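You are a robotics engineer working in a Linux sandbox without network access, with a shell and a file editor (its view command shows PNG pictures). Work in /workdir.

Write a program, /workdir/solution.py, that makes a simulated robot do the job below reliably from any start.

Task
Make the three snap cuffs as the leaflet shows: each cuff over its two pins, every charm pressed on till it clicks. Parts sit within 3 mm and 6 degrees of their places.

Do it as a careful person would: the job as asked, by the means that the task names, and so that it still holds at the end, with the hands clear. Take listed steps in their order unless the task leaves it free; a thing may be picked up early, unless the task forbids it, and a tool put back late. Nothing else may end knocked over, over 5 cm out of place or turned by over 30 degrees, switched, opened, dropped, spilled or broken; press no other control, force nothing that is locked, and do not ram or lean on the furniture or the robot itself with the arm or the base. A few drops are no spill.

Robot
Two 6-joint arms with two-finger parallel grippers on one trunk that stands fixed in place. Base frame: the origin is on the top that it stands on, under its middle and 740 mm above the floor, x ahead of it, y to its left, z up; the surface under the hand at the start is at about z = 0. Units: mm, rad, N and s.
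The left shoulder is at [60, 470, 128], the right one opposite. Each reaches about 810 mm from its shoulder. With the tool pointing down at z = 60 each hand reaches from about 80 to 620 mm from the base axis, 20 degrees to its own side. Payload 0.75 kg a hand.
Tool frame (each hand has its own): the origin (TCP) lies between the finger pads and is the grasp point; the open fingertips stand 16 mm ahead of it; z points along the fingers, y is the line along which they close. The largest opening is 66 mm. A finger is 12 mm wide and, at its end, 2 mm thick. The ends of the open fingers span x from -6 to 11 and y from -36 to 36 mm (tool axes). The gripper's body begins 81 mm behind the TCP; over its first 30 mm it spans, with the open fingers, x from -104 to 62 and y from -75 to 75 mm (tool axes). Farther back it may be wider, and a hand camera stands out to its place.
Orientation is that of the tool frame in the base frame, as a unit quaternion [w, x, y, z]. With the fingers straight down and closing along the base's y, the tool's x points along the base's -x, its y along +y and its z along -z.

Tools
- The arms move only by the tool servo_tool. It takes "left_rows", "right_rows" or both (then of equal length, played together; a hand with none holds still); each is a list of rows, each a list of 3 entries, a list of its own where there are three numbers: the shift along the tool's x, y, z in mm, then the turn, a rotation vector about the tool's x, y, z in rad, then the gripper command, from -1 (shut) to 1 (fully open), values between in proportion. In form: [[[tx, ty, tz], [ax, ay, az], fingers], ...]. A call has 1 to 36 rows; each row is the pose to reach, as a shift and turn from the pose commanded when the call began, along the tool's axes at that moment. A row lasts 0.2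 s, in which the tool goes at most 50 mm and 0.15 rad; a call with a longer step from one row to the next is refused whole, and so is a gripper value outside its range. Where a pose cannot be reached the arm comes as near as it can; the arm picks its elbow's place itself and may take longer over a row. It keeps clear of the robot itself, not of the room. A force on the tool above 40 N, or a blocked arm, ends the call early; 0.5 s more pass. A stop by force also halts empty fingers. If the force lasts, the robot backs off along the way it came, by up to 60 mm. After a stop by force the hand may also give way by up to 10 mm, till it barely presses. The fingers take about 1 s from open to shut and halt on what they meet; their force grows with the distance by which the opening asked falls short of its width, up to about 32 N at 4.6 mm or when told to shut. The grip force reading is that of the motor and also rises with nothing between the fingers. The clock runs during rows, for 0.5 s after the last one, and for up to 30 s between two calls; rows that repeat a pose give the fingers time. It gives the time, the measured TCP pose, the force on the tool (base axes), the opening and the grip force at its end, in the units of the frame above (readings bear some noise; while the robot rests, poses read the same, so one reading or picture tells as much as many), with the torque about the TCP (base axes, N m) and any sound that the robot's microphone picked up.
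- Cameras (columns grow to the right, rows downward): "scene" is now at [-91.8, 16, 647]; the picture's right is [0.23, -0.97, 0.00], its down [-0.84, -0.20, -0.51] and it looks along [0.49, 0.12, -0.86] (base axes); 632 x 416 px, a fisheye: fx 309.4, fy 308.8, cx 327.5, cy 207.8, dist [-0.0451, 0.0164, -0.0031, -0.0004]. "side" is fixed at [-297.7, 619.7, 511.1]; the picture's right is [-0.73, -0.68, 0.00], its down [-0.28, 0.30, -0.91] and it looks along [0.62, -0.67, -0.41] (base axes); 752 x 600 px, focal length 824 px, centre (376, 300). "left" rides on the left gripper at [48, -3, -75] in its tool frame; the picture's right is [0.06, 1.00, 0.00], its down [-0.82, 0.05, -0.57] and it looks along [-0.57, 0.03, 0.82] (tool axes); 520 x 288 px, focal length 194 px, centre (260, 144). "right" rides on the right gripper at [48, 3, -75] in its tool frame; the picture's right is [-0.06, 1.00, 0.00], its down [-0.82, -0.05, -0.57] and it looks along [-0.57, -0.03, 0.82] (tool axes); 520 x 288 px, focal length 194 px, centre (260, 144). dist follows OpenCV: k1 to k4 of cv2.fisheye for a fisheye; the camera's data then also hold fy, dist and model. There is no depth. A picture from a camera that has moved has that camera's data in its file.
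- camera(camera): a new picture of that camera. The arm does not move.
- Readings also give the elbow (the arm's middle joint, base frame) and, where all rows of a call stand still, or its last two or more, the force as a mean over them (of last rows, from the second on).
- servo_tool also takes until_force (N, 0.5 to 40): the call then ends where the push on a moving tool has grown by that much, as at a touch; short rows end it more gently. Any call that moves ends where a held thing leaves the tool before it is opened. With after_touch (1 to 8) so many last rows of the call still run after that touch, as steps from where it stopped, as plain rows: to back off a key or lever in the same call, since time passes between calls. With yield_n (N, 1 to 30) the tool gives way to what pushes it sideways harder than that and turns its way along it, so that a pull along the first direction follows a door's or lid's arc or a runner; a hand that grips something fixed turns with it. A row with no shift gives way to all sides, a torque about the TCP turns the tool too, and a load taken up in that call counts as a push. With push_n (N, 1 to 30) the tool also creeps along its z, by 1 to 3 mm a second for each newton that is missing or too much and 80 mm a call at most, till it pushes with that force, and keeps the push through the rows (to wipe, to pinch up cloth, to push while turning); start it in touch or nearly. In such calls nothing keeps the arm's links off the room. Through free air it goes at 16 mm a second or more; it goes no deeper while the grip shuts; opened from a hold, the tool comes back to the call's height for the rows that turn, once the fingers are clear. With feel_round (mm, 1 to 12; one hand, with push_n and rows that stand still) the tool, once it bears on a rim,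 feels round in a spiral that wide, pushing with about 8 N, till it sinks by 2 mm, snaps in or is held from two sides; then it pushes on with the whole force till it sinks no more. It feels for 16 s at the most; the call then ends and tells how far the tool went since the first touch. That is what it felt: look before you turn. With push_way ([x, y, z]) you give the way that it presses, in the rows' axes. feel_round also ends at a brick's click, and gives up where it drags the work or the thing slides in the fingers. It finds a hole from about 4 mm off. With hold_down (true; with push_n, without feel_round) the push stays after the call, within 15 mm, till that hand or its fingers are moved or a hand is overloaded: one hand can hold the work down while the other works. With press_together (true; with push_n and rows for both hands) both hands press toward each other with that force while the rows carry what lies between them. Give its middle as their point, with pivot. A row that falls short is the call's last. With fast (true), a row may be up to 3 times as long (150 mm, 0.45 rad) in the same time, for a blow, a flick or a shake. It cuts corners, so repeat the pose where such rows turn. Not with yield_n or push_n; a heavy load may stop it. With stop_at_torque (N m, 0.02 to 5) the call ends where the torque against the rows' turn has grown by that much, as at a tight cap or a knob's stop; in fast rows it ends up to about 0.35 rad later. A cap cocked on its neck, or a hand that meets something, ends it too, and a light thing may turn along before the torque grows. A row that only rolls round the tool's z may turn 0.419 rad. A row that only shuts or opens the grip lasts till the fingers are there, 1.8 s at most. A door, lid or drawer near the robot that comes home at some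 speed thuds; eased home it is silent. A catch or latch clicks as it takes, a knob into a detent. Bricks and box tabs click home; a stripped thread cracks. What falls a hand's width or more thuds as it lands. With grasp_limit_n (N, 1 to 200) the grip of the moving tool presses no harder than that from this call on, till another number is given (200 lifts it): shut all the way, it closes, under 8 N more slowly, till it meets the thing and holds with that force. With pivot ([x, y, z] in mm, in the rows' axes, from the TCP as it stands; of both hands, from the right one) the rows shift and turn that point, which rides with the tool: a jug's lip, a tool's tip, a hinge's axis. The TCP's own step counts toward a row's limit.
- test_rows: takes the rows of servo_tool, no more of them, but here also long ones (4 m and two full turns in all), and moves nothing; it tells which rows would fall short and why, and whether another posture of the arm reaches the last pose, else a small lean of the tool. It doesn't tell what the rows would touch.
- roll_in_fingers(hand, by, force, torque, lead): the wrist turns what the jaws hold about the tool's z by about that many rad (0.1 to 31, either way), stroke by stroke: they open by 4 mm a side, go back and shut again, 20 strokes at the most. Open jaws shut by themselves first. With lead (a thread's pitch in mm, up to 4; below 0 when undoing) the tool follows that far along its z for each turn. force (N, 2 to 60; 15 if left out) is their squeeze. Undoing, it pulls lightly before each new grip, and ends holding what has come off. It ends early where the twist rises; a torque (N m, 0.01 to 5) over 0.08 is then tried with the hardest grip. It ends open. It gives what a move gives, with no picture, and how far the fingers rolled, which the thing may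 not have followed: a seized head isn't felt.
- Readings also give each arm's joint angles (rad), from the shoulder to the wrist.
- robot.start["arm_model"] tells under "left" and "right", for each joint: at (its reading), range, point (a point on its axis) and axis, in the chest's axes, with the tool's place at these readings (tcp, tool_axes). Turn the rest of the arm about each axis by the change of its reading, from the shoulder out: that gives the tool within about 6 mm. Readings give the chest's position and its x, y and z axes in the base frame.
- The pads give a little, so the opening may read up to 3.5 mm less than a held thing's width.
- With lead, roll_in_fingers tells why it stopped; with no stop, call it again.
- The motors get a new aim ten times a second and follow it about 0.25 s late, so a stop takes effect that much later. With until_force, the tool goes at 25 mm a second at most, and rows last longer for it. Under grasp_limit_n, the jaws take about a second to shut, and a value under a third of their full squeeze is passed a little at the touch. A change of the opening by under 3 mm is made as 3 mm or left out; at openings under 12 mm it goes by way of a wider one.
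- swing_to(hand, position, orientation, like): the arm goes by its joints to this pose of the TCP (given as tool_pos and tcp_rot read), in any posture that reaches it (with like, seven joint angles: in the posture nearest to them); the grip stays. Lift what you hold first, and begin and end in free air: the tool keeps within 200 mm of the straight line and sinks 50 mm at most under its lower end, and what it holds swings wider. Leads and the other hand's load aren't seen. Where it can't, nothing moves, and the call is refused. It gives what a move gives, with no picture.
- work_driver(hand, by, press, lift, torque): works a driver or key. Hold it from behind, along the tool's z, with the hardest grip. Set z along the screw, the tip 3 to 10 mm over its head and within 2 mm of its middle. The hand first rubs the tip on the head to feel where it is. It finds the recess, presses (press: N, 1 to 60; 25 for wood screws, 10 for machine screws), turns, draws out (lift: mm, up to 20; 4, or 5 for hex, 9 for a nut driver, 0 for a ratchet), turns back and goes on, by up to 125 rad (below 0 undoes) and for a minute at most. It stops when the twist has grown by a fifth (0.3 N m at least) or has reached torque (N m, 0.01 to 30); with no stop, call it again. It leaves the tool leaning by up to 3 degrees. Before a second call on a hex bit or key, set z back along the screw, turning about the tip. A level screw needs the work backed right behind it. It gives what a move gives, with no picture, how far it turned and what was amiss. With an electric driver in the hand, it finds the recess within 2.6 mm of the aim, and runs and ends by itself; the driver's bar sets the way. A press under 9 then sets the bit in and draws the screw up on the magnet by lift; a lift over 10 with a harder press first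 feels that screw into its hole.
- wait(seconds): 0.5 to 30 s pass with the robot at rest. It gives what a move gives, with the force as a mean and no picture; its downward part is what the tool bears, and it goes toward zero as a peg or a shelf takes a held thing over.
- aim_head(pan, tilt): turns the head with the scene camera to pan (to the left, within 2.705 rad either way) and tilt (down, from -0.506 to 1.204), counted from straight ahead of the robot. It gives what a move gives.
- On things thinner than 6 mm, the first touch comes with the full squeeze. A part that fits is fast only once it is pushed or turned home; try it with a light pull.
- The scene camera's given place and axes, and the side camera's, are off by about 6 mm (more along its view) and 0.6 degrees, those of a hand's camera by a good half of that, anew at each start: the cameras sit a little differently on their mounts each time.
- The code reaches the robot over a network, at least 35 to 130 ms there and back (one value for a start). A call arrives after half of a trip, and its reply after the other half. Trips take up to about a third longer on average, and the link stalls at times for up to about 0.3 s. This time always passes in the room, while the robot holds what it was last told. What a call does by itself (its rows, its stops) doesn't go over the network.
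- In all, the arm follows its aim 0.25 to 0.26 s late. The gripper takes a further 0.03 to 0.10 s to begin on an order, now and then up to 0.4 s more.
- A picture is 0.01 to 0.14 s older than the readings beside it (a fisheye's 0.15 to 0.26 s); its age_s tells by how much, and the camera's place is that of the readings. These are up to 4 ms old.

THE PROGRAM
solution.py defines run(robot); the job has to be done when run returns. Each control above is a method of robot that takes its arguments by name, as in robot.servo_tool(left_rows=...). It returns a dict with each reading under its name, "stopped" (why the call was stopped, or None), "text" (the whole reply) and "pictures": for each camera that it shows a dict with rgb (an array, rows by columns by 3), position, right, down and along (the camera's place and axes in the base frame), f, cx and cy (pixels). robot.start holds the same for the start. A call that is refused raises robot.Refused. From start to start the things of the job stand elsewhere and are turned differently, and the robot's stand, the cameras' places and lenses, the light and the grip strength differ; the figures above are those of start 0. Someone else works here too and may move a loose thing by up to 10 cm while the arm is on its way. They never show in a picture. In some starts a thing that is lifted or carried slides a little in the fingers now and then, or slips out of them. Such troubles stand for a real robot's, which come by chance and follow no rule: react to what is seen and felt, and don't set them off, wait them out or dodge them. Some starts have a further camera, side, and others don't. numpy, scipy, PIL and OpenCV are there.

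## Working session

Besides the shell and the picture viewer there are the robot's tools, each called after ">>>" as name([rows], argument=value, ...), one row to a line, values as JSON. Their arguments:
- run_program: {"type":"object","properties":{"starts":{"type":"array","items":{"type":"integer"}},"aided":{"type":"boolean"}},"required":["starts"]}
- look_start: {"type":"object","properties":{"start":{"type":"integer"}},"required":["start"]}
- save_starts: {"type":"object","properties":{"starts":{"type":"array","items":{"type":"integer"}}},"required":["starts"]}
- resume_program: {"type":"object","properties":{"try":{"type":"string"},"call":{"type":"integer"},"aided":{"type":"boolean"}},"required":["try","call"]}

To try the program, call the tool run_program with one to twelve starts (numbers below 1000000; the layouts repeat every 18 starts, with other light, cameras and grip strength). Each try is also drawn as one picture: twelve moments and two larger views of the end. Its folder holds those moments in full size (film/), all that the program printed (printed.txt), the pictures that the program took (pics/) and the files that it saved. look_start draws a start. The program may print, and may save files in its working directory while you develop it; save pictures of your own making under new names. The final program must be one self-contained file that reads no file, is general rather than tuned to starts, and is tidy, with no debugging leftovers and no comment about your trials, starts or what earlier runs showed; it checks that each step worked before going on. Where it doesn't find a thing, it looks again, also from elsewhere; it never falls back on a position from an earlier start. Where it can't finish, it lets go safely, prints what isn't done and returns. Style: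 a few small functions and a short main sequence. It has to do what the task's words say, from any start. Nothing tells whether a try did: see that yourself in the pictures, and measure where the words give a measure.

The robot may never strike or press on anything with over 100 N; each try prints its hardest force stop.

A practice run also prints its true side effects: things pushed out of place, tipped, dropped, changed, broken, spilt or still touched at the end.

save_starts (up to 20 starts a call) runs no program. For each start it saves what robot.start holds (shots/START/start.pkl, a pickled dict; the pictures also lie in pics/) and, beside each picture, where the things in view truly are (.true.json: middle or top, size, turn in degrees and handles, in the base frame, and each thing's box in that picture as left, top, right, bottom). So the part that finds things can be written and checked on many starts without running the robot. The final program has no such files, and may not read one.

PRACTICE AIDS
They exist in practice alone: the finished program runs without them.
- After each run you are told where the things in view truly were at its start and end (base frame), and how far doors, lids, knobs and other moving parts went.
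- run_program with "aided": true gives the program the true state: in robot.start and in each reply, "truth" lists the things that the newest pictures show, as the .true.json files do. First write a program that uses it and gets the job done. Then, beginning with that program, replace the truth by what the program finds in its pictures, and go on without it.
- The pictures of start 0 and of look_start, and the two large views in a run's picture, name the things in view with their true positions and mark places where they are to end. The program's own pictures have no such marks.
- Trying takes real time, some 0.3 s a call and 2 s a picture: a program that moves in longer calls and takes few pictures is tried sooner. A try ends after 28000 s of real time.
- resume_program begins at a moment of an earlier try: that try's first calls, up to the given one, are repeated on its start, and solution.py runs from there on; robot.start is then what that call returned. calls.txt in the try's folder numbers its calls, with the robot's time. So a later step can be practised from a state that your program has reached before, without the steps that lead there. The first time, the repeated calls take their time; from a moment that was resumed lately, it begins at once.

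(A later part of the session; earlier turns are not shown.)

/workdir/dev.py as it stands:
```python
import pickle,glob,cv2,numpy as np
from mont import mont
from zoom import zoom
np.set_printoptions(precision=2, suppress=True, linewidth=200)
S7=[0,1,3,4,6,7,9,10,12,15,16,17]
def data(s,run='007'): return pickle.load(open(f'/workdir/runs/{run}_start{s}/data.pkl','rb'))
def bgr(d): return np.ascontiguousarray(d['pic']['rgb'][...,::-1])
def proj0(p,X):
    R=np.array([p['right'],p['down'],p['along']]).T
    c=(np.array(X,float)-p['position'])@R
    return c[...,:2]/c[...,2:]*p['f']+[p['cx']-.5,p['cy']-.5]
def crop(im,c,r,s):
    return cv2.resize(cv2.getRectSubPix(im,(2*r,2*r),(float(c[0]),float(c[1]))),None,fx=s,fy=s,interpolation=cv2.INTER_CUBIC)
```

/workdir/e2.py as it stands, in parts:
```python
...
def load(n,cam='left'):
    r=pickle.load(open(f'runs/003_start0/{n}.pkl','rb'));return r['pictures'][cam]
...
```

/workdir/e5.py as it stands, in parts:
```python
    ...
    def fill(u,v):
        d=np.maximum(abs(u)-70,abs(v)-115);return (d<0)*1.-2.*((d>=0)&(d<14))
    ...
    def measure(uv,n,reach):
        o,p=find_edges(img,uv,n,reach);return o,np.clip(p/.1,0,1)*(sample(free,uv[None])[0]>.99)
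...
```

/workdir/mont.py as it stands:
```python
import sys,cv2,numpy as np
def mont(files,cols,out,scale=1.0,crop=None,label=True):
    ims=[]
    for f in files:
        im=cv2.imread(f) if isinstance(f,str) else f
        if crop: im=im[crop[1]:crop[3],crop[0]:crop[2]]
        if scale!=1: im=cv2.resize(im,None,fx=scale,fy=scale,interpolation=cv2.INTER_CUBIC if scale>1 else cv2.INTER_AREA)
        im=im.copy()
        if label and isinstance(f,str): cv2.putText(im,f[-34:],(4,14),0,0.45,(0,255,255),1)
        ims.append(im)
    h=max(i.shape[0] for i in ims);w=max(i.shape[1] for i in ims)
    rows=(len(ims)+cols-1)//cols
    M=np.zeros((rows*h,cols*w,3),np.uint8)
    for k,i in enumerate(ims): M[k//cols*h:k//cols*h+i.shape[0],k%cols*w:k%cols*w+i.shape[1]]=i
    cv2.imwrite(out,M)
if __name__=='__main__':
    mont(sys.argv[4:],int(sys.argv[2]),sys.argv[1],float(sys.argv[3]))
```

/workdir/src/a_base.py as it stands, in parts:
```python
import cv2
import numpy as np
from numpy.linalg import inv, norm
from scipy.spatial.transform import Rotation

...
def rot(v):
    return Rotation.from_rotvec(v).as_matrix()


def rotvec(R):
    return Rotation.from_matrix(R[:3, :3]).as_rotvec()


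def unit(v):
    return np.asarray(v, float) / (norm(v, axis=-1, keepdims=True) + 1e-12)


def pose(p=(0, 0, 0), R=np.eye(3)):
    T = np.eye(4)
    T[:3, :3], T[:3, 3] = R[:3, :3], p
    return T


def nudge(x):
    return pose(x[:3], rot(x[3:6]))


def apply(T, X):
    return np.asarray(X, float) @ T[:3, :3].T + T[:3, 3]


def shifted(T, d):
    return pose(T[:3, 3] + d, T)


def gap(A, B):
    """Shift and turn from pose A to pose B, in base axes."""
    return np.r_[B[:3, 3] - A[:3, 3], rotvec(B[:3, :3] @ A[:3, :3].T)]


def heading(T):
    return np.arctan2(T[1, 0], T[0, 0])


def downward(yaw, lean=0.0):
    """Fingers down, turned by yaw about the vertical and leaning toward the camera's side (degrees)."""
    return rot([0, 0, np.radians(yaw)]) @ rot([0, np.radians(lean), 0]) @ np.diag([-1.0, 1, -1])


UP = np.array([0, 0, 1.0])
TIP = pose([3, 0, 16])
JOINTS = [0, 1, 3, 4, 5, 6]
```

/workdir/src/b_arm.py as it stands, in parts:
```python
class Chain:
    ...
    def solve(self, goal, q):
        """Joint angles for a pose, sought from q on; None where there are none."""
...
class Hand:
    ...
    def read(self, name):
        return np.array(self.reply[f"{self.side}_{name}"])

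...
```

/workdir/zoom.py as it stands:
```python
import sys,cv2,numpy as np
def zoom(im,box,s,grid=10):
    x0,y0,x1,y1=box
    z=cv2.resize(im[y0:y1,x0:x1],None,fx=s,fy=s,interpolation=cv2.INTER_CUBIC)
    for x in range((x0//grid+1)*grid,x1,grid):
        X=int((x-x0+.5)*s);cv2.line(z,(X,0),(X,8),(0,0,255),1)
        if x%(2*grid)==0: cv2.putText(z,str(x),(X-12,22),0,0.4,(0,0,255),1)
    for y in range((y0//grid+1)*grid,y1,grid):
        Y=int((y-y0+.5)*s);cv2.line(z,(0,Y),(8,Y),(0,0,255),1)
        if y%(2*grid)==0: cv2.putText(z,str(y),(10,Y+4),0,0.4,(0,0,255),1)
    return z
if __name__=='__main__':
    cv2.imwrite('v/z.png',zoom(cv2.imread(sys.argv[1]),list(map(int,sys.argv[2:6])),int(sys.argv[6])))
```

View /workdir/v/a.png

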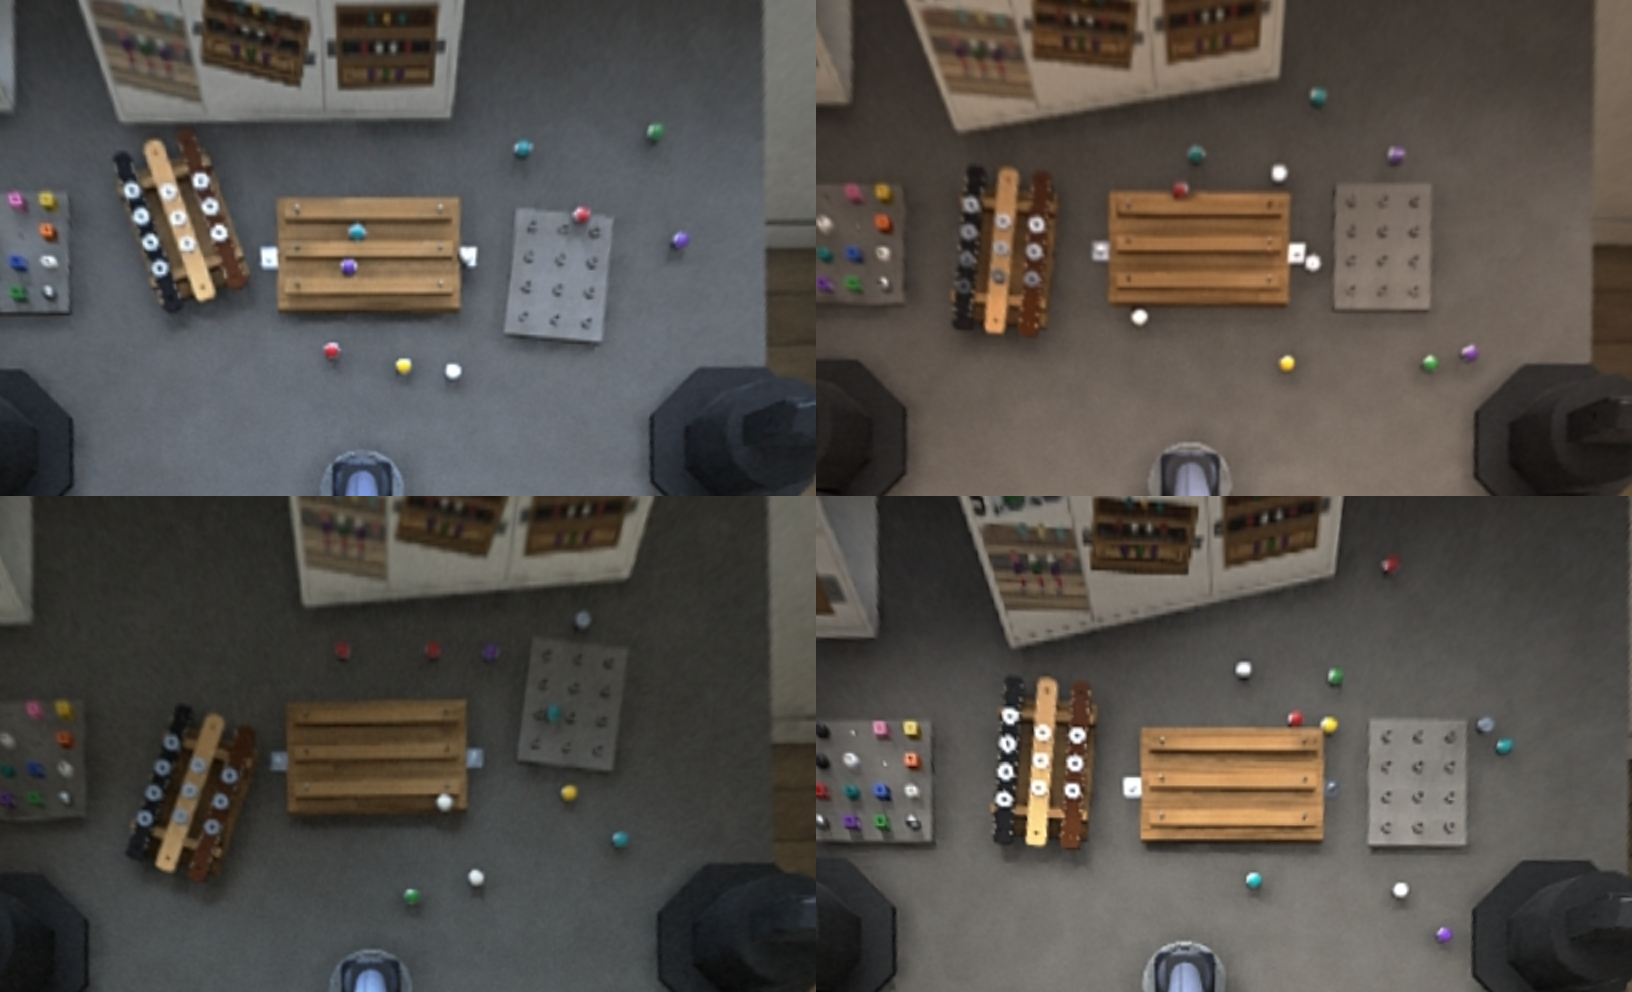

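```bash
cd /workdir; cat > src/c_vision.py <<'E'


# ---------------------------------------------------------------- pictures and outline fitting

def sample(image, uv):
    flat = uv.reshape(-1, uv.shape[-2], 2).astype("f4")
    values = cv2.remap(image, flat, None, cv2.INTER_LINEAR, borderMode=cv2.BORDER_REPLICATE)
    return values.reshape(uv.shape[:-1] + image.shape[2:])


def camera_pose(picture):
    return pose(picture["position"], np.transpose([picture[k] for k in ("right", "down", "along")]))


class View:
    """A picture in log colours, the camera's pose, and the part that the fingers leave free."""

    def __init__(self, picture, camera):
        self.picture, self.camera = picture, camera
        self.image = np.log(picture["rgb"].astype("f4") + 25)
        self.free = np.pad(np.ones(np.subtract(self.image.shape[:2], 6), "f4"), 3)

    def project(self, X):
        p, c = self.picture, apply(inv(self.camera), X)
        uv = c[..., :2] / np.maximum(c[..., 2:], 1)
        if "dist" in p:
            angle = np.arctan(norm(uv, axis=-1, keepdims=True))
            uv = unit(uv) * angle * (1 + sum(k * angle ** (2 * i + 2) for i, k in enumerate(p["dist"])))
        return uv * [p["f"], p.get("fy", p["f"])] + [p["cx"] - 0.5, p["cy"] - 0.5]

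    def hide(self, X):
        cv2.fillPoly(self.free, [self.project(X).round().astype("i4")], 0)
        cv2.polylines(self.free, [self.project(X).round().astype("i4")], True, 0, 7)

    def contrast(self, uv, normal, tint, width=1.5):
        return ((sample(self.image, uv - width * normal) - sample(self.image, uv + width * normal)) * tint).sum(-1)

    def edges(self, uv, normal, tint, reach):
        """Offset of the nearest strong fall of each tint along each normal, and its weight."""
        s = np.arange(-reach - 1.5, reach + 1.6, 0.5)
        profile = (sample(self.image, uv[:, None] + s[:, None] * normal[:, None]) * tint[:, None]).sum(-1)
        fall, s = np.maximum(profile[:, :-3] - profile[:, 3:], 0), s[:-3] + 0.75
        best = np.argmax(fall * np.exp(-0.5 * (s / (1.2 * reach)) ** 2), 1)
        peak = fall[np.arange(len(best)), best]
        w = np.maximum(fall - 0.6 * peak[:, None], 0) * (abs(s - s[best, None]) < 2.1) + 1e-9
        return w @ s / w.sum(1), np.minimum(peak / 0.1, 1) * (sample(self.free, uv) > 0.99)


def line(a, b, count):
    """Edge points, each with a second point just ahead of it; the inside lies to their right."""
    points = np.linspace(a, b, 2 * count + 1)[1::2]
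    return np.stack([points, points + 0.1 * unit(np.subtract(b, a))], 1)


def rectangle(x, half_x, half_y, z, step):
    corners = np.array([[x - half_x, half_y, z], [x + half_x, half_y, z], [x + half_x, -half_y, z], [x - half_x, -half_y, z]])
    return np.concatenate([line(a, b, max(4, int(norm(b - a) / step))) for a, b in zip(corners, np.roll(corners, -1, 0))])


def circle(x, radius, z, count):
    a = -(np.arange(count)[:, None] + [0, 0.01]) * 2 * np.pi / count
    return np.stack([x + radius * np.cos(a), radius * np.sin(a), z + 0 * a], -1)


def normals(uv):
    return unit(uv[:, 1] - uv[:, 0])[:, ::-1] * [1, -1]


def fit(outline, measure, sigma, reaches, x=None):
    """Robustly fit the parameters of outline(x) to edges; gives x, its information and the misses."""
    sigma = np.asarray(sigma, float)
    x, prior = np.zeros(len(sigma)) if x is None else x, np.diag(sigma ** -2)
    for reach in reaches:
        uv = outline(x)
        normal = normals(uv)
        offset, weight = measure(uv[:, 0], normal, reach)
        J = np.stack([((outline(x + e) - uv)[:, 0] * normal).sum(1) / e.sum() for e in np.diag(sigma / 1000)], 1)
        step = np.zeros(len(x))
        for _ in range(6):
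            weighted = J.T * 4 * weight / (1 + ((offset - J @ step) / max(0.5, reach / 4)) ** 2)
            step = np.linalg.solve(weighted @ J + prior, weighted @ offset - prior @ x)
        x = x + step
    return x, weighted @ J, (abs(offset - J @ step) < 0.8) & (weight > 0.4)


def locate(view, model, guess, sigma, search):
    """Pose of a model (edge points, tints) near a guess, its information, and the share of edges that agree."""
    points, tint = model
    ahead = apply(inv(view.camera) @ guess, points)[:, 0, 2] > 40
    points, tint = points[ahead], tint[ahead]

    def outline(x):
        return view.project(apply(guess @ nudge(x), points))

    uv = outline(np.zeros(6))
    normal, middle, best = normals(uv), view.project(guess[:3, 3]), []
    steps = np.arange(-search, search + 1, 2.0)
    shifts = np.stack(np.meshgrid(steps, steps), -1).reshape(-1, 1, 2)
    for turn, scale in itertools.product(*(((-0.06, -0.03, 0, 0.03, 0.06),) * 2 if search > 16 else ((0,), (0,)))):
        moved = (uv[:, 0] - middle) @ rot(turn * UP)[:2, :2] * (1 + scale) + middle + shifts
        score = (np.clip(view.contrast(moved, normal, tint, 2), -0.2, 0.2) * sample(view.free, moved)).sum(1)
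        best.append((score.max(), moved[score.argmax()]))
    found = max(best, key=lambda b: b[0])[1]
    x = fit(outline, lambda p, n, _: (((found - p) * n).sum(1), 0.02 * sample(view.free, found)), sigma, (20, 20))[0]
    x, information, agree = fit(outline, lambda p, n, r: view.edges(p, n, tint, r), sigma, (6, 4, 3, 2, 2), x)
    return guess @ nudge(x), information, agree.sum() / max(sample(view.free, outline(x)[:, 0]).sum(), 20)


def tinted(*parts):
    return np.concatenate([p for p, _ in parts]), np.concatenate([np.tile(t, (len(p), 1)) for p, t in parts])


# ---------------------------------------------------------------- the things

CUFFS = {"brown": (46, ("teal", "yellow", "teal")),
         "black": (0, ("red", "white", "white", "red")),
         "beige": (-46, ("purple", "green", "purple"))}
WOOD, DARK = (1.3, 0.3, -0.75), (-0.33, -0.33, -0.33)
RING_TINT = {"brown": (-0.5, 0, 1), "black": (0.33, 0.33, 0.33), "beige": (-1.3, -0.3, 1.4)}
LEATHER = {"brown": (-0.2, -0.65, -0.9), "black": (-0.8, -0.8, -0.75), "beige": (0.65, 0.4, 0.0)}
FINGER = np.concatenate([line([7.9, 7.9, -14], [5.3, 2.6, -1.4], 10), line([3.5, 0, 0], [-3.3, 0, 0], 5),
                         line([-5.3, 0.15, -1.5], [-15.5, 3.06, -30], 14)])
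FINGER_SHADOW = np.array([[-26, 6, -60], [-4.8, 0, 0], [5, 0, 0], [5, 2, 0], [13.8, 19.7, -42], [13.8, 80, -42], [-43, 80, -60], [-43, 6, -60]])


def sockets(colour):
    count = len(CUFFS[colour][1])
    return 34 * (np.arange(count) - (count - 1) / 2)


def seat(jig, colour):
    """Pose of a cuff on its pins; a cuff's frame has x along it and its origin under its middle."""
    return jig @ pose([CUFFS[colour][0], 0, 20], rot(UP * np.pi / 2))


def rings(colour, places, eye):
    """Edges of socket rings that no side wall blurs from the eye."""
    points = np.concatenate([circle(x, 9, 7, 28) for x in places] + [circle(x, 3.1, 7, 10)[:, ::-1] for x in places])
    facing = (np.cross(UP, unit(points[:, 1] - points[:, 0])) * unit(eye - points[:, 0])).sum(1)
    return points[facing < 0.2], RING_TINT[colour]


def jig_model(covered=()):
    ridges = [rectangle(x, 9, 104, 20, 7) for colour, (x, _) in CUFFS.items() if colour not in covered]
    return tinted((np.concatenate([rectangle(0, 70, 115, 12, 5)] + ridges), WOOD))


class Map:
    """The table from above, in cells of 2 mm, with colours relative to the bare table."""

    def __init__(self, view, z):
        self.x, self.y = np.mgrid[0:640:2, -560:400:2]
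        image = sample(view.image, view.project(np.stack([self.x, self.y, z + 0 * self.x], -1)))
        self.image = image - np.median(image[40:230], (0, 1))

    def match(self, likeness, template, turns):
        x, y = np.mgrid[-140:141:2, -140:141:2]
        best = []
        for a in np.radians(turns):
            kernel = template(x * np.cos(a) + y * np.sin(a), y * np.cos(a) - x * np.sin(a)).astype("f4")
            score = cv2.filter2D(likeness.astype("f4"), -1, kernel / kernel[kernel > 0].sum(), borderType=cv2.BORDER_CONSTANT)
            best.append((score.max(), self.x.flat[score.argmax()], self.y.flat[score.argmax()], a))
        score, x, y, a = max(best)
        return pose([x, y, 0], rot(a * UP)), score

    def find_jig(self):
        def template(u, v):
            out = np.maximum(abs(u) - 70, abs(v) - 115)
            return 3 * np.clip(0.5 - out / 2, 0, 1) - 2 * np.clip(0.5 - (out - 14) / 2, 0, 1)
        return self.match(np.clip((self.image[..., 0] - self.image[..., 2]) / 0.35, 0, 1), template, np.arange(-30, 31, 1.5))

    def find_cuff(self, colour):
        def template(u, v):
            out = np.maximum(abs(u) - 102, abs(v) - 11)
            ring = np.hypot(abs(u[..., None] - sockets(colour)).min(-1), v) < 9
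            return 1.5 * np.clip(0.5 - out / 2, 0, 1) - 0.5 * (out < 10) - 2.5 * ring
        miss = self.image - LEATHER[colour]
        light = miss.mean(-1, keepdims=True)
        likeness = np.exp(-(light[..., 0] / 0.5) ** 2 - ((miss - light) ** 2).sum(-1) / 0.2 ** 2)
        return self.match(likeness * (self.x < 560), template, np.arange(-90, 90, 2))
E
sed -i 's/^import cv2$/import itertools\n\nimport cv2/' src/a_base.py
cat > load.py <<'E'
import glob,pickle,time
for f in sorted(glob.glob('/workdir/src/[a-h]_*.py')): exec(compile(open(f).read(),f,'exec'))
from dev import S7,data,bgr,mont,zoom,crop
np.set_printoptions(precision=2, suppress=True, linewidth=200)
E
cat > t.py <<'E'
from load import *
for s in S7:
    d=data(s)['data'][0];v=View(d['pic'],camera_pose(d['pic']));t=time.time();J,sc=Map(v,10).find_jig();m=Map(v,21);o='%d jig %s %.1f %.2f '%(s,J[:2,3],np.degrees(heading(J)),sc)
    for c in CUFFS:
        T,sc=m.find_cuff(c);tr=[x for x in d['truth'] if x['name'].startswith(c)][0]
        P=apply(T,[[x,0,0] for x in (-75,-65,65,75)]);col=np.mean([m.image[int(p[0]/2+.5),int((p[1]+560)/2+.5)] for p in P],0)
        o+='| %s %.0f %.2f %s'%(T[:2,3]-tr['centre'][:2],np.degrees(heading(T))-tr['yaw'],sc,col.round(1))
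    print(o,'%.1f'%(time.time()-t))
E
python t.py
```

```text
0 jig [302.  -2.] 0.0 0.83 | [-2.  7.] 1 0.34 [-0.2 -0.5 -0.7]| [0. 7.] 1 0.47 [-0.7 -0.7 -0.6]| [0. 7.] 1 0.33 [0.7 0.5 0.2] 2.5
1 jig [310.  -8.] 1.5 0.80 | [2. 0.] -0 0.37 [-0.  -0.4 -0.6]| [3. 0.] 2 0.46 [-0.7 -0.7 -0.5]| [1. 0.] 2 0.25 [0.8 0.6 0.3] 2.5
3 jig [314. -26.] 0.0 0.86 | [-145. -221.] -81 0.15 [ 0.3  0.1 -0.1]| [ 12. -22.] -1 0.31 [-0.7 -0.7 -0.6]| [ -35. -277.] 97 0.25 [ 0.4  0.2 -0.1] 2.5
4 jig [308.  -8.] 0.0 0.82 | [4. 2.] -2 0.30 [-0.1 -0.5 -0.7]| [7. 4.] 0 0.38 [-0.6 -0.6 -0.5]| [6. 4.] 0 0.29 [0.6 0.5 0.2] 2.5
6 jig [310.  -8.] 0.0 0.85 | [8. 0.] -1 0.32 [-0.2 -0.5 -0.7]| [10.  3.] 1 0.47 [-0.7 -0.7 -0.6]| [9. 2.] -1 0.26 [0.6 0.4 0.1] 2.5
7 jig [302.   0.] 1.5 0.87 | [-7.  7.] 2 0.26 [-0.1 -0.4 -0.6]| [-7.  6.] 2 0.45 [-0.7 -0.6 -0.6]| [-7.  6.] 2 0.30 [0.6 0.5 0.2] 2.5
9 jig [310. -20.] 0.0 0.89 | [  6. -17.] -1 0.31 [-0.2 -0.6 -0.8]| [  9. -16.] -1 0.45 [-0.8 -0.8 -0.7]| [  6. -14.] -1 0.27 [0.6 0.4 0.1] 2.4
10 jig [298.  -8.] 0.0 0.92 | [-9. -4.] 0 0.22 [-0.2 -0.5 -0.7]| [-9. -4.] 0 0.38 [-0.8 -0.8 -0.6]| [-10.  -3.] 0 0.21 [0.6 0.4 0.2] 2.5
12 jig [294. -12.] 1.5 0.90 | [-11. -11.] 2 0.17 [-0.1 -0.3 -0.5]| [-14. -10.] 2 0.36 [-0.6 -0.6 -0.5]| [-11. -10.] 2 0.17 [0.7 0.6 0.3] 2.8
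15 jig [288. -14.] 0.0 0.91 | [-15.  -8.] 0 0.37 [ 0.  -0.4 -0.6]| [-14.  -6.] 0 0.47 [-0.7 -0.7 -0.5]| [-15.  -9.] 0 0.26 [0.8 0.7 0.4] 2.8
16 jig [258. -62.] 0.0 0.84 | [ 4. -5.] 0 0.34 [-0.  -0.4 -0.6]| [ 6. -3.] 0 0.45 [-0.5 -0.4 -0.3]| [  33. -229.] 92 0.31 [0.6 0.4 0.1] 2.5
17 jig [310.  -8.] 0.0 0.91 | [ 6. -4.] -1 0.30 [-0.1 -0.4 -0.7]| [ 6. -4.] -1 0.46 [-0.7 -0.7 -0.6]| [ 6. -3.] 1 0.25 [0.7 0.5 0.2] 2.5
```

```bash
cd /workdir; python - <<'E'
s=open('src/c_vision.py').read()
s=s[:s.index('    def match(')]+'''    def match(self, cues, turns):
        """Best place for a set of cues, each a map of likeness and a template that it should fill."""
        x, y = np.mgrid[-140:141:2, -140:141:2]
        best = []
        for a in np.radians(turns):
            score = 1
            for likeness, template in cues:
                kernel = template(x * np.cos(a) + y * np.sin(a), y * np.cos(a) - x * np.sin(a)).astype("f4")
                kernel /= kernel[kernel > 0].sum()
                score = score * cv2.filter2D(likeness.astype("f4"), -1, kernel, borderType=cv2.BORDER_CONSTANT).clip(0)
            best.append((score.max(), self.x.flat[score.argmax()], self.y.flat[score.argmax()], a))
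        score, x, y, a = max(best)
        return pose([x, y, 0], rot(a * UP)), score ** (1 / len(cues))

    def find_jig(self):
        wood = np.clip((self.image[..., 0] - self.image[..., 2]) / 0.35, 0, 1)
        return self.match([(wood, lambda u, v: 3 * box(u, v, 70, 115) - 2 * box(u, v, 84, 129))], np.arange(-30, 31, 1.5))

    def find_cuff(self, colour):
        def near_socket(u, v):
            return np.hypot(abs(u[..., None] - sockets(colour)).min(-1), v)

        miss = self.image - LEATHER[colour]
        light = miss.mean(-1)
        leather = np.exp(-(light / 0.6) ** 2 - (norm(miss - light[..., None], axis=-1) / 0.25) ** 2)
        metal = np.clip(1.3 - (self.image[..., 0] - self.image[..., 2]) / 0.3, 0, 1) * np.clip(1.5 + self.image[..., 2] / 0.3, 0, 1)
        return self.match([(leather, lambda u, v: 1.4 * box(u, v, 100, 9) * (near_socket(u, v) > 12) - 0.4 * box(u, v, 112, 20) * (near_socket(u, v) > 12)),
                           (metal, lambda u, v: 1.15 * (near_socket(u, v) < 8) - 0.15 * box(u, v, 100, 8))], np.arange(-90, 90, 2.5))
'''
s=s.replace('class Map:','''def box(u, v, half_u, half_v):
    return np.clip(0.5 - np.maximum(abs(u) - half_u, abs(v) - half_v) / 2, 0, 1)


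class Map:''')
s=s.replace('LEATHER = {"brown": (-0.2, -0.65, -0.9), "black": (-0.8, -0.8, -0.75), "beige": (0.65, 0.4, 0.0)}','LEATHER = {"brown": (-0.1, -0.45, -0.65), "black": (-0.8, -0.8, -0.7), "beige": (0.7, 0.52, 0.2)}')
open('src/c_vision.py','w').write(s)
E
cat > t.py <<'E'
from load import *
for s in S7:
    d=data(s)['data'][0];v=View(d['pic'],camera_pose(d['pic']));t=time.time();m=Map(v,21);o='%d '%s
    for c in CUFFS:
        T,sc=m.find_cuff(c);tr=[x for x in d['truth'] if x['name'].startswith(c)][0]
        m2=Map(v,21);e=apply(inv(T),np.stack([m.x,m.y,0*m.x],-1));m2.image[box(e[...,0],e[...,1],104,14)>0]=0;s2=m2.find_cuff(c)[1]
        o+='| %s %.0f %.2f (%.2f)'%(T[:2,3]-tr['centre'][:2],np.degrees(heading(T))-tr['yaw'],sc,s2)
    print(o,'%.1f'%(time.time()-t))
E
python t.py
```

```text
0 | [0. 7.] 1 0.66 (0.39)| [0. 7.] 1 0.71 (0.41)| [0. 9.] 1 0.75 (0.37) 5.6
1 | [4. 0.] 1 0.73 (0.39)| [3. 2.] 1 0.72 (0.38)| [3. 2.] 1 0.73 (0.35) 5.9
3 | [ 11. -19.] -1 0.49 (0.38)| [ 12. -22.] -1 0.52 (0.43)| [ 11. -19.] -1 0.65 (0.39) 6.1
4 | [6. 2.] 1 0.59 (0.39)| [7. 4.] -2 0.60 (0.42)| [6. 4.] 1 0.74 (0.39) 6.8
6 | [10.  0.] 0 0.66 (0.37)| [10.  3.] 0 0.69 (0.38)| [9. 2.] 0 0.71 (0.33) 7.4
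7 | [-5.  7.] 2 0.67 (0.35)| [-7.  6.] 2 0.67 (0.34)| [-5.  8.] 2 0.74 (0.33) 7.8
9 | [  6. -17.] 0 0.63 (0.37)| [  9. -14.] 0 0.66 (0.41)| [  8. -14.] 0 0.71 (0.35) 8.7
10 | [-7. -2.] -0 0.62 (0.35)| [-7. -4.] -0 0.62 (0.38)| [-8. -1.] -0 0.68 (0.43) 8.4
12 | [-11.  -9.] 0 0.62 (0.36)| [-14. -10.] 2 0.61 (0.40)| [-11.  -8.] 2 0.65 (0.35) 8.5
15 | [-13.  -6.] -0 0.66 (0.39)| [-14.  -6.] -0 0.74 (0.37)| [-13.  -5.] -0 0.75 (0.41) 8.2
16 | [ 6. -3.] -1 0.65 (0.37)| [ 8. -3.] -1 0.68 (0.39)| [ 7. -3.] -1 0.75 (0.39) 8.2
17 | [ 6. -2.] -1 0.67 (0.40)| [ 6. -4.] -1 0.70 (0.37)| [ 6. -3.] -1 0.73 (0.33) 8.3
```

```bash
cd /workdir; git init -q . 2>/dev/null; mv src/c_vision.py src/b_vision.py; rm src/b_arm.py; cat > src/c_arm.py <<'E'


# ---------------------------------------------------------------- the arms

class Trouble(Exception):
    """A step did not work."""


class Chain:
    """Kinematics of one arm, from its joint angles to the point between its fingertips."""

    # Errors: six joint offsets, the hand's turn on the wrist, two sags, the arm's place on the map.
    SIGMA = np.array([0.025, 0.015, 0.015, 0.06, 0.03, 0.06, 0.005, 0.005, 0.005, 0.01, 0.01, 12, 12, 0.015])

    def __init__(self, start, side):
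        model, chest = start["arm_model"][side], np.array(start["chest position"])
        self.zero, self.range = np.array(model["at"])[JOINTS], np.array(model["range"])[JOINTS]
        self.points, self.axes = np.array(model["point"])[JOINTS] + chest, unit(np.array(model["axis"])[JOINTS])
        self.tip = pose(model["tcp"] + chest, rot(rotvec(np.array(model["tool_axes"]).T))) @ TIP

    def forward(self, q, errors=None):
        T, axes, points = np.eye(4), [], []
        if errors is not None:
            q = q + errors[:6] + np.r_[0, errors[9:11] * self.forward(q)[1][2, 1:3] / 500, 0, 0, 0]
            T = pose([errors[11], errors[12] - 300 * errors[13], 0], rot(errors[13] * UP))
        for axis, point, R in zip(self.axes, self.points, rot(self.axes * (q - self.zero)[:, None])):
            axes.append(T[:3, :3] @ axis)
            points.append(apply(T, point))
            T = T @ pose(point - R @ point, R)
        T = T @ self.tip if errors is None else T @ self.tip @ pose(R=rot(errors[6:9]))
        return T, np.vstack([np.cross(axes, T[:3, 3] - points).T, np.transpose(axes)])

    def wrist(self, T):
        return T[:3, 3] - 216 * T[:3, 2] - self.points[0]

    def solve(self, goal, errors=None):
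        """Joint angles for a pose, or None if it is out of reach."""
        weight, wrist = np.array([1, 1, 1, 200, 200, 200]), self.wrist(goal)
        waist = np.arctan2(wrist[1], wrist[0])
        roll = (waist - np.arctan2(-goal[0, 1], goal[1, 1]) + np.pi) % (2 * np.pi) - np.pi
        q = np.array([waist, 0.2, 1.4, 0, 1.4, roll])
        for _ in range(30):
            T, J = self.forward(q, errors)
            miss, J = gap(T, goal) * weight, J * weight[:, None]
            if norm(miss) < 0.03:
                return q
            step = np.linalg.solve(J.T @ J + 4 * np.eye(6), J.T @ miss)
            q = q + step * min(1, 0.4 / abs(step).max())
        return None


class Hand:
    def __init__(self, robot, side):
        self.robot, self.side, self.chain = robot, side, Chain(robot.start, side)
        self.sign = 1 if side == "left" else -1
        self.reply, self.width, self.bias = robot.start, 66.0, np.zeros(6)
        self.errors, self.sightings = np.zeros(len(Chain.SIGMA)), []
        self.aim = self.read_pose()
        self.mount = inv(self.aim) @ camera_pose(robot.start["pictures"][side])

    def read(self, name):
        return np.array(self.reply[f"{self.side}_{name}"])

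    def joints(self):
        return self.read("joint angles")[JOINTS]

    def read_pose(self):
        w, x, y, z = self.read("tcp_rot")
        return pose(self.read("tool_pos"), Rotation.from_quat([x, y, z, w]).as_matrix()) @ TIP

    def remainder(self):
        return inv(self.chain.forward(self.joints())[0]) @ self.read_pose()

    def pose(self):
        return self.chain.forward(self.joints(), self.errors)[0] @ self.remainder()

    def look(self):
        view = View(self.robot.camera(camera=self.side)["pictures"][self.side], self.pose() @ self.mount)
        for side in (1, -1):
            view.hide(apply(self.pose(), (FINGER_SHADOW + [0, self.read("width") / 2, 0]) * [1, side, 1]))
        view.free[250:] = 0
        return view

    def friction(self, q):
        """How far the aim must lie from each joint to hold it, and how much farther to move it."""
        reach = norm(self.chain.wrist(self.chain.forward(q)[0])[:2])
        return self.bias + [0, 0.0146 - 5.6e-5 * reach, 0, 0, 0, 0], np.array([2.5, 7 + 0.029 * reach, 6, 2.5, 3.5, 3.5]) * 1e-3

    def rows(self, aims):
        steps = [TIP @ inv(self.aim) @ aim @ inv(TIP) for aim in aims]
        return [[T[:3, 3].tolist(), rotvec(T).tolist(), self.width / 33 - 1] for T in steps]

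    def send(self, aims, **options):
        for i in range(0, len(aims), 30):
            part = aims[i:i + 30]
            self.reply = self.robot.servo_tool(**{self.side + "_rows": self.rows(part)}, **options)
            self.aim = part[-1]
            if self.reply["stopped"] or "out of reach" in self.reply["text"] or "push_n" in options:
                self.aim = self.chain.forward(self.joints() + self.friction(self.joints())[0])[0]
                break

    def path(self, start, q0, q1, speed):
        """A straight way to the joint angles q1 that turns the hand as the joints do."""
        begin, end = self.chain.forward(q0)[0], self.chain.forward(q1)[0]
        count = int(max(norm(gap(start, end)[:3]) / speed, norm(gap(start, end)[3:]) / 0.1, norm(q1 - q0) / 0.11)) + 1
        return [pose(start[:3, 3] + t * gap(start, end)[:3], rot((1 - t) * gap(begin, start)[3:]) @ self.chain.forward(q0 + t * (q1 - q0))[0][:3, :3])
                for t in np.arange(1, count + 1) / count]

    def joints_for(self, goal):
        q = self.chain.solve(goal @ inv(self.remainder()), self.errors)
        if q is None:
            raise Trouble(f"the {self.side} hand cannot reach {goal[:3, 3].round()}")
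        return q

    def move(self, *goals, speed=35, **options):
        """Go through the poses, with the joints' friction allowed for; gives the miss at the last."""
        aims, q = [self.aim], self.joints()
        for goal in goals:
            last, q = q, self.joints_for(goal)
            (rest, band), way = self.friction(q), np.clip((q - last) / 0.002, -1, 1)
            aims += self.path(aims[-1], last, q + rest + band * way, speed)
        self.send(aims[1:] + aims[-1:] * 3 + [self.chain.forward(q + rest)[0]], **options)
        if not self.reply["stopped"]:
            self.bias += 0.25 * np.clip(self.joints_for(goals[-1]) - self.joints(), -0.01, 0.01) * (abs(way) == 1)
        return gap(self.pose(), goals[-1])

    def settle(self, goal, within=0.6, turn=0.02):
        """Repeat a move until the hand stands right across, and about right in height."""
        for _ in range(8):
            miss = gap(self.pose(), goal)
            if norm(miss[:2]) < within and abs(miss[2]) < 1.5 and abs(miss[5]) < turn:
                break
            self.move(shifted(goal, -UP * miss[2] * (abs(miss[2]) < 1)))
        return gap(self.pose(), goal)

    def grip(self, width, **options):
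        self.width = width
        self.send([self.aim] * 3, **options)
        return float(self.read("width"))

    def travel(self, goal, height=110):
        """Go up, across and down."""
        ends = [shifted(T, UP * max(0, height - T[2, 3])) for T in (self.pose(), goal)]
        return self.move(*[T for T in ends if self.chain.solve(T, self.errors) is not None], goal)

    def park(self):
        self.travel(pose([300, 470 * self.sign, 260], downward(0)))
E
cat > src/d_calibrate.py <<'E'


# ---------------------------------------------------------------- calibration

def calibrate_camera(hand):
    """Find where the camera sits on the hand, from the fingers' outlines at two openings."""
    views, fingers = [], []
    for width in (66, 24):
        finger = FINGER + [0, hand.grip(width) / 2, 0]
        fingers.append(np.concatenate([finger[:, ::-1], finger * [1, -1, 1]]))
        views.append(View(hand.look().picture, hand.mount))
    tint = np.tile(DARK, (len(fingers[0]), 1))

    def outline(x):
        uv = views[0].project(apply(hand.mount @ inv(hand.mount @ nudge(x)), np.concatenate(fingers)))
        return uv + x[6] * normals(uv)[:, None]

    def each(uv, normal):
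        return zip(views, np.split(uv, 2), np.split(normal, 2))

    def score(x):
        uv = outline(x)
        return sum(np.minimum(view.contrast(p, n, tint), 0.15).sum() for view, p, n in each(uv[:, 0], normals(uv)))

    def measure(uv, normal, reach):
        return np.hstack([view.edges(p, n, tint, reach) for view, p, n in each(uv, normal)]) * [[1], [3]]

    across = np.arange(-7.5, 8, 1.5)
    x = max((np.r_[d, 0, 0, 0, 0] for d in itertools.product(across, across, range(-12, 13, 4))), key=score)
    x, _, agree = fit(outline, measure, [3, 3, 5, 0.005, 0.005, 0.005, 0.4], (3, 2, 2, 2), x)
    if agree.mean() > 0.85:
        hand.mount = hand.mount @ nudge(x)
    return agree.mean() > 0.85


def learn(hand, jig, seen, information):
    """Refit the arm's errors, so that all sightings of the jig so far put it in its place."""
    noise = np.diag([0.4, 0.4, 0.4, 0.002, 0.002, 0.002]) ** 2
    weight = np.linalg.cholesky(inv(inv(information + 1e-4 * np.eye(6)) + noise)).T
    hand.sightings.append((hand.joints(), hand.remainder() @ inv(hand.pose()) @ seen, weight))

    def misses(x):
        return np.concatenate([x] + [w @ gap(np.eye(4), inv(jig) @ hand.chain.forward(q, x * Chain.SIGMA)[0] @ T) for q, T, w in hand.sightings])

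    hand.errors = least_squares(misses, hand.errors / Chain.SIGMA, loss="soft_l1", f_scale=2, max_nfev=6).x * Chain.SIGMA


def calibrate(hand, jig):
    """Look at the jig from several sides to learn how far the arm truly is from its readings."""
    postures = ((0, 20, 170, 0, 0), (40, 60, 110, -50, 10), (-10, 110, 75, -90, 0), (-45, 0, 120, 0, 30),
                (-35, -30, 75, 25, 10), (0, 20, 75, -60, -15), (20, 30, 110, -150, 20))
    mounted = False
    for x, y, z, yaw, lean in postures:
        goal = jig @ pose([x, y * hand.sign, z], downward(yaw * hand.sign, lean))
        if hand.chain.solve(goal, hand.errors) is None:
            continue
        hand.travel(goal, 0)
        mounted = mounted or calibrate_camera(hand)
        if mounted:
            hand.grip(66) if hand.width < 66 else None
            seen, information, share = locate(hand.look(), jig_model(), jig, [15, 15, 15, 0.08, 0.08, 0.08], 12 if len(hand.sightings) > 1 else 30)
            print(hand.side, 'share %.2f' % share, gap(jig, seen) * [1, 1, 1, 57, 57, 57])  # DEBUG
            if share > 0.6:
                learn(hand, jig, seen, information)
    if len(hand.sightings) < 3:
        raise Trouble(f"the {hand.side} hand could not be calibrated on the jig")


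def survey(robot, hands):
    """A picture of the whole table, with both arms out of the way."""
    for hand in hands:
        if hand.pose()[1, 3] * hand.sign < 450 or hand.pose()[2, 3] < 200:
            hand.park()
    robot.aim_head(pan=0, tilt=1.05)
    robot.wait(seconds=0.5)
    picture = robot.camera(camera="scene")["pictures"]["scene"]
    return View(picture, camera_pose(picture))
E
sed -i 's/^from scipy.spatial.transform import Rotation$/from scipy.optimize import least_squares\nfrom scipy.spatial.transform import Rotation/' src/a_base.py
cat > src/dbg.py <<'E'
import pickle
np.set_printoptions(precision=2, suppress=True, linewidth=200)
DEG=np.array([1,1,1,57.3,57.3,57.3])
def said(h): return [l for l in h.reply['text'].split('\n') if not l.startswith(('left','right','clock','chest','head'))]
def state(h,tag): print(tag,h.pose()[:3,3],'w',h.read('width'),'F',h.read('force'),h.reply['stopped'],said(h))
def keep(name,**k): pickle.dump({a:(dict(picture=b.picture,camera=b.camera,free=b.free>0) if isinstance(b,View) else b) for a,b in k.items()},open(name+'.pkl','wb'))
E
cat > src/x4.py <<'E'
def find_rings(view,colour,guess,sigma,search):
    return locate(view,tinted(rings(colour,sockets(colour),apply(inv(guess),view.camera[:3,3]))),guess,sigma,search)
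def run(robot):
    L,R=Hand(robot,'left'),Hand(robot,'right')
    scene=survey(robot,(L,R));jig,_=Map(scene,10).find_jig();calibrate(L,jig);print((L.errors/Chain.SIGMA).round(1))
    m=Map(scene,21);n=0
    for colour in CUFFS:
        cuff=shifted(m.find_cuff(colour)[0],UP*16);O=pose(R=downward(0))
        L.width=40;L.travel(shifted(cuff@O,UP*60),90)
        for h,s in ((25,24),(0,8)):
            v=L.look();c2,_,sh=find_rings(v,colour,cuff,[10,10,1.5,.01,.01,.06],s);print(colour,'share %.2f'%sh,gap(cuff,c2)*DEG);cuff=c2;keep('c%d'%n,v=v,T=cuff,colour=colour);n+=1
            L.width=38;print(L.settle(shifted(cuff@O,UP*(h-2)),1.5 if h else 1)*DEG)
        L.grip(0);state(L,'grip');held=inv(L.pose())@cuff
        L.move(shifted(L.pose(),UP*45),speed=15)
        goal=seat(jig,colour)@pose(R=rot(UP*np.pi))
        L.move(shifted(goal@inv(held),[-40,40,70]),shifted(goal@inv(held),UP*25),speed=25)
        for h in (25,13):
            v=L.look();c2,_,sh=find_rings(v,colour,L.pose()@held,[3,1,2,.02,.05,.02],6);print('held share %.2f'%sh,gap(held,inv(L.pose())@c2)*DEG);held=inv(L.pose())@c2
            v.hide(apply(c2,[[x,y,4] for x,y in ((-104,-14),(104,-14),(104,14),(-104,14))if 1]).clip(-1e9,1e9)) if 0 else None
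            j2,_,sh=locate(v,jig_model(list(CUFFS)[:list(CUFFS).index(colour)+1]),jig,[2,2,2,.006,.006,.006],4);print('jig share %.2f'%sh,gap(jig,j2)*DEG)
            keep('c%d'%n,v=v,T=c2,colour=colour,jig=j2);n+=1
            goal=seat(j2,colour)@pose(R=rot(UP*np.pi))
            print(L.settle(shifted(goal@inv(held),UP*12),.5,.004)*DEG)
        L.move(shifted(goal@inv(held),-UP*1),speed=2.5);state(L,'down');print(gap(goal,L.pose()@held)*DEG)
        keep('c%d'%n,v=L.look(),T=L.pose()@held,colour=colour,jig=j2);n+=1
        L.grip(36);L.move(shifted(L.pose(),UP*40));keep('c%d'%n,v=L.look(),T=goal,colour=colour,jig=j2);n+=1
    L.park()
E
cat > mk <<'E'
#!/bin/bash
cd /workdir; cat src/[a-h]_*.py src/dbg.py "$@" > solution.py; python -m py_compile solution.py
E
chmod +x mk; ./mk src/x4.py
```

```text
(no output)
```

>>> run_program(starts=[4])

```text
start 4: the program ran to its end; ended at 188 s after 92 calls; force stops 0; side effects: none; picture: runs/013_start4/film.png
truly, at the start (base frame, mm): brown leather cuff middle [324.0, 172.0, 20.0], turned -16.0 degrees; black leather cuff middle [347.0, 252.0, 20.0], turned -16.0 degrees; beige leather cuff middle [336.0, 212.0, 20.0], turned -16.0 degrees; teal snap charm middle [407.0, -18.0, 7.0], turned -116.0 degrees; yellow snap charm middle [179.0, -102.0, 7.0], turned -38.0 degrees; teal snap charm middle [328.0, -213.0, 7.0], turned -71.0 degrees; white snap charm middle [68.0, -265.0, 7.0], turned -63.0 degrees; white snap charm middle [395.0, -201.0, 7.0], turned 42.0 degrees; red snap charm middle [195.0, 14.0, 7.0], turned -177.0 degrees; purple snap charm middle [384.0, -366.0, 7.0], turned -64.0 degrees; green snap charm middle [265.0, -146.0, 15.0], turned 96.0 degrees; purple snap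 charm middle [211.0, -15.0, 7.0], turned 48.0 degrees; cuff rest middle [336.0, 212.0, 8.0], turned -106.0 degrees; charm board middle [206.0, -221.0, 7.0], turned -78.0 degrees; orange letter bead middle [329.0, 388.0, 15.0], turned -90.0 degrees; yellow letter bead middle [367.0, 388.0, 15.0], turned -90.0 degrees
truly, at the end (base frame, mm): brown leather cuff middle [351.0, -11.0, 24.0], turned -90.0 degrees; black leather cuff middle [304.0, -10.0, 24.0], turned -90.0 degrees; beige leather cuff middle [260.0, -10.0, 24.0], turned -90.0 degrees; teal snap charm middle [407.0, -18.0, 7.0], turned -116.0 degrees; yellow snap charm middle [179.0, -102.0, 7.0], turned -38.0 degrees; teal snap charm middle [328.0, -213.0, 7.0], turned -71.0 degrees; red snap charm middle [436.0, -374.0, 7.0], turned 178.0 degrees; white snap charm middle [68.0, -265.0, 7.0], turned -63.0 degrees; white snap charm middle [395.0, -201.0, 7.0], turned 42.0 degrees; red snap charm middle [195.0, 14.0, 7.0], turned -177.0 degrees; purple snap charm middle [384.0, -366.0, 7.0], turned -64.0 degrees; green snap charm middle [265.0, -146.0, 15.0], turned 96.0 degrees; purple snap charm middle [211.0, -15.0, 7.0], turned 48.0 degrees; teal round bead middle [291.0, 464.0, 15.0], turned 90.0 degrees; white round bead middle [329.0, 464.0, 15.0], turned 90.0 degrees; red letter bead middle [291.0, 502.0, 15.0], turned -90.0 degrees
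left share 0.41 [17.79 -8.29  3.25  4.68 -0.01  2.18]
left share 0.64 [ 0.51 -7.1  -1.1  -0.29 -0.95  1.94]
left share 0.58 [-1.08  0.16  0.62 -0.51 -0.1  -0.04]
left share 0.71 [ 0.01  0.02  0.62  0.12 -0.28 -0.04]
left share 0.69 [ 0.02  0.48 -0.2  -0.12 -0.05 -0.09]
left share 0.74 [ 0.34 -1.59 -0.04 -0.01  0.17  0.21]
left share 0.69 [-0.11  1.28 -0.71 -0.06 -0.16 -0.11]
[-0.1 -0.1  0.   0.   0.3 -0.5  0.1  1.2  0.  -0.  -0.1  0.3  0.3 -0.2]
brown share 0.76 [-4.58  0.19  0.72  0.22  0.03 -0.54]
[-0.3  -1.44 -0.33  0.15 -0.16  0.05]
brown share 0.75 [-0.29 -0.41  0.66  0.03  0.21 -0.22]
[ 0.31 -0.58  0.1  -0.05 -0.03  0.05]
grip [326.91 176.28  15.48] w 23.0 F [-0.8  0.6  0.2] None []
held share 0.70 [-0.24  0.4   0.01  0.11  0.41  0.02]
jig share 0.77 [-0.2  -0.31 -0.08  0.02 -0.18  0.08]
[ 0.12 -0.03  1.22 -0.07 -0.08  0.03]
held share 0.75 [-0.01 -0.   -0.01  0.16  0.   -0.02]
jig share 0.75 [-0.11 -0.6  -0.02  0.1  -0.1   0.05]
[ 0.24 -0.37  1.19  0.   -0.16 -0.02]
down [354.14  -6.24  20.93] w 23.0 F [-6.3 10.4 -3.3] None []
[ 0.25 -0.21  2.79 -0.32 -0.17  0.03]
black share 0.86 [-5.72 -1.52  0.87 -0.1  -0.18 -0.95]
[ 0.02 -0.39  0.79  0.15 -0.22 -0.24]
black share 0.86 [-0.05 -0.07 -0.56 -0.11  0.11  0.29]
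[-0.19 -0.   -0.77  0.17 -0.01  0.04]
grip [350.19 256.1   15.09] w 23.0 F [ 2.  -0.7 -0.1] None []
held share 0.81 [-0.14 -0.31  0.06 -0.31  0.22  0.08]
jig share 0.82 [ 0.13 -0.4  -0.19  0.05 -0.3   0.07]
[ 0.03  0.31  1.32  0.08  0.18 -0.07]
held share 0.82 [-0.02  0.01  0.06 -0.58 -0.05  0.05]
jig share 0.90 [-0.32 -0.8  -0.23  0.03 -0.19  0.09]
[-0.41 -0.07  1.34  0.11  0.87 -0.  ]
down [307.27  -6.57  19.74] w 23.0 F [-5.9 11.8 -3.2] None []
[-0.32  0.14  1.07 -0.2  -0.3  -0.16]
beige share 0.93 [-3.1   0.15 -0.62 -0.27 -1.13 -0.69]
[ 0.28  0.9   0.54 -0.08 -0.32 -0.1 ]
beige share 0.88 [ 0.48 -0.19 -0.18 -0.21 -0.68  0.04]
[-0.25  0.84 -1.36  0.42  0.07 -0.17]
grip [339.73 215.1   14.57] w 23.0 F [ 0.7 -1.  -0.7] None []
held share 0.70 [-0.31 -0.95  1.07  0.5   0.82  0.16]
jig share 0.71 [ 0.13 -0.92 -0.28  0.05  0.05  0.1 ]
[ 0.07 -0.21 -0.77  0.02  0.28  0.07]
held share 0.76 [ 0.06 -0.05 -0.25  0.79  0.13 -0.06]
jig share 0.71 [ 0.23 -0.04  0.78  0.14  0.05  0.12]
[-0.13 -0.43  0.25 -0.03 -0.03  0.11]
down [262.28  -6.67  20.73] w 23.0 F [ 0.3  0.3 -0.2] None []
[-0.25 -0.19 -0.25 -0.05 -0.06  0.05]
```

```bash
cd /workdir; cat >> load.py <<'E'
def got(path):
    k=pickle.load(open(path,'rb'))
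    for a,b in k.items():
        if isinstance(b,dict) and 'camera' in b: k[a]=View(b['picture'],b['camera']);k[a].free=b['free'].astype('f4')
    return k
def draw(v,Xs,s=2,box=(0,0,520,250)):
    im=cv2.resize(v.picture['rgb'][box[1]:box[3],box[0]:box[2],::-1],None,fx=s,fy=s,interpolation=cv2.INTER_CUBIC)
    for X,col in zip(Xs,[(0,0,255),(255,0,0),(0,200,0),(0,255,255)]*9):
        uv=v.project(X[:,0] if X.ndim==3 else X)
        for u in uv[sample(v.free,uv)>.5]: cv2.circle(im,tuple(((u-box[:2]+.5)*s).astype(int)),1,col,-1)
    return im
E
cat > t.py <<'E'
from load import *
ims=[]
for n in (3,4,5,15,16,17):
    k=got(f'runs/013_start4/c{n}.pkl');v=k['v'];c=k['colour']
    ims.append(draw(v,[apply(k['T'],rings(c,sockets(c),apply(inv(k['T']),v.camera[:3,3]))[0]),apply(k['jig'],jig_model(CUFFS)[0])],2,(130,0,390,250)))
mont(ims,3,'v/a.png')
E
python t.py
```

```text
(no output)
```

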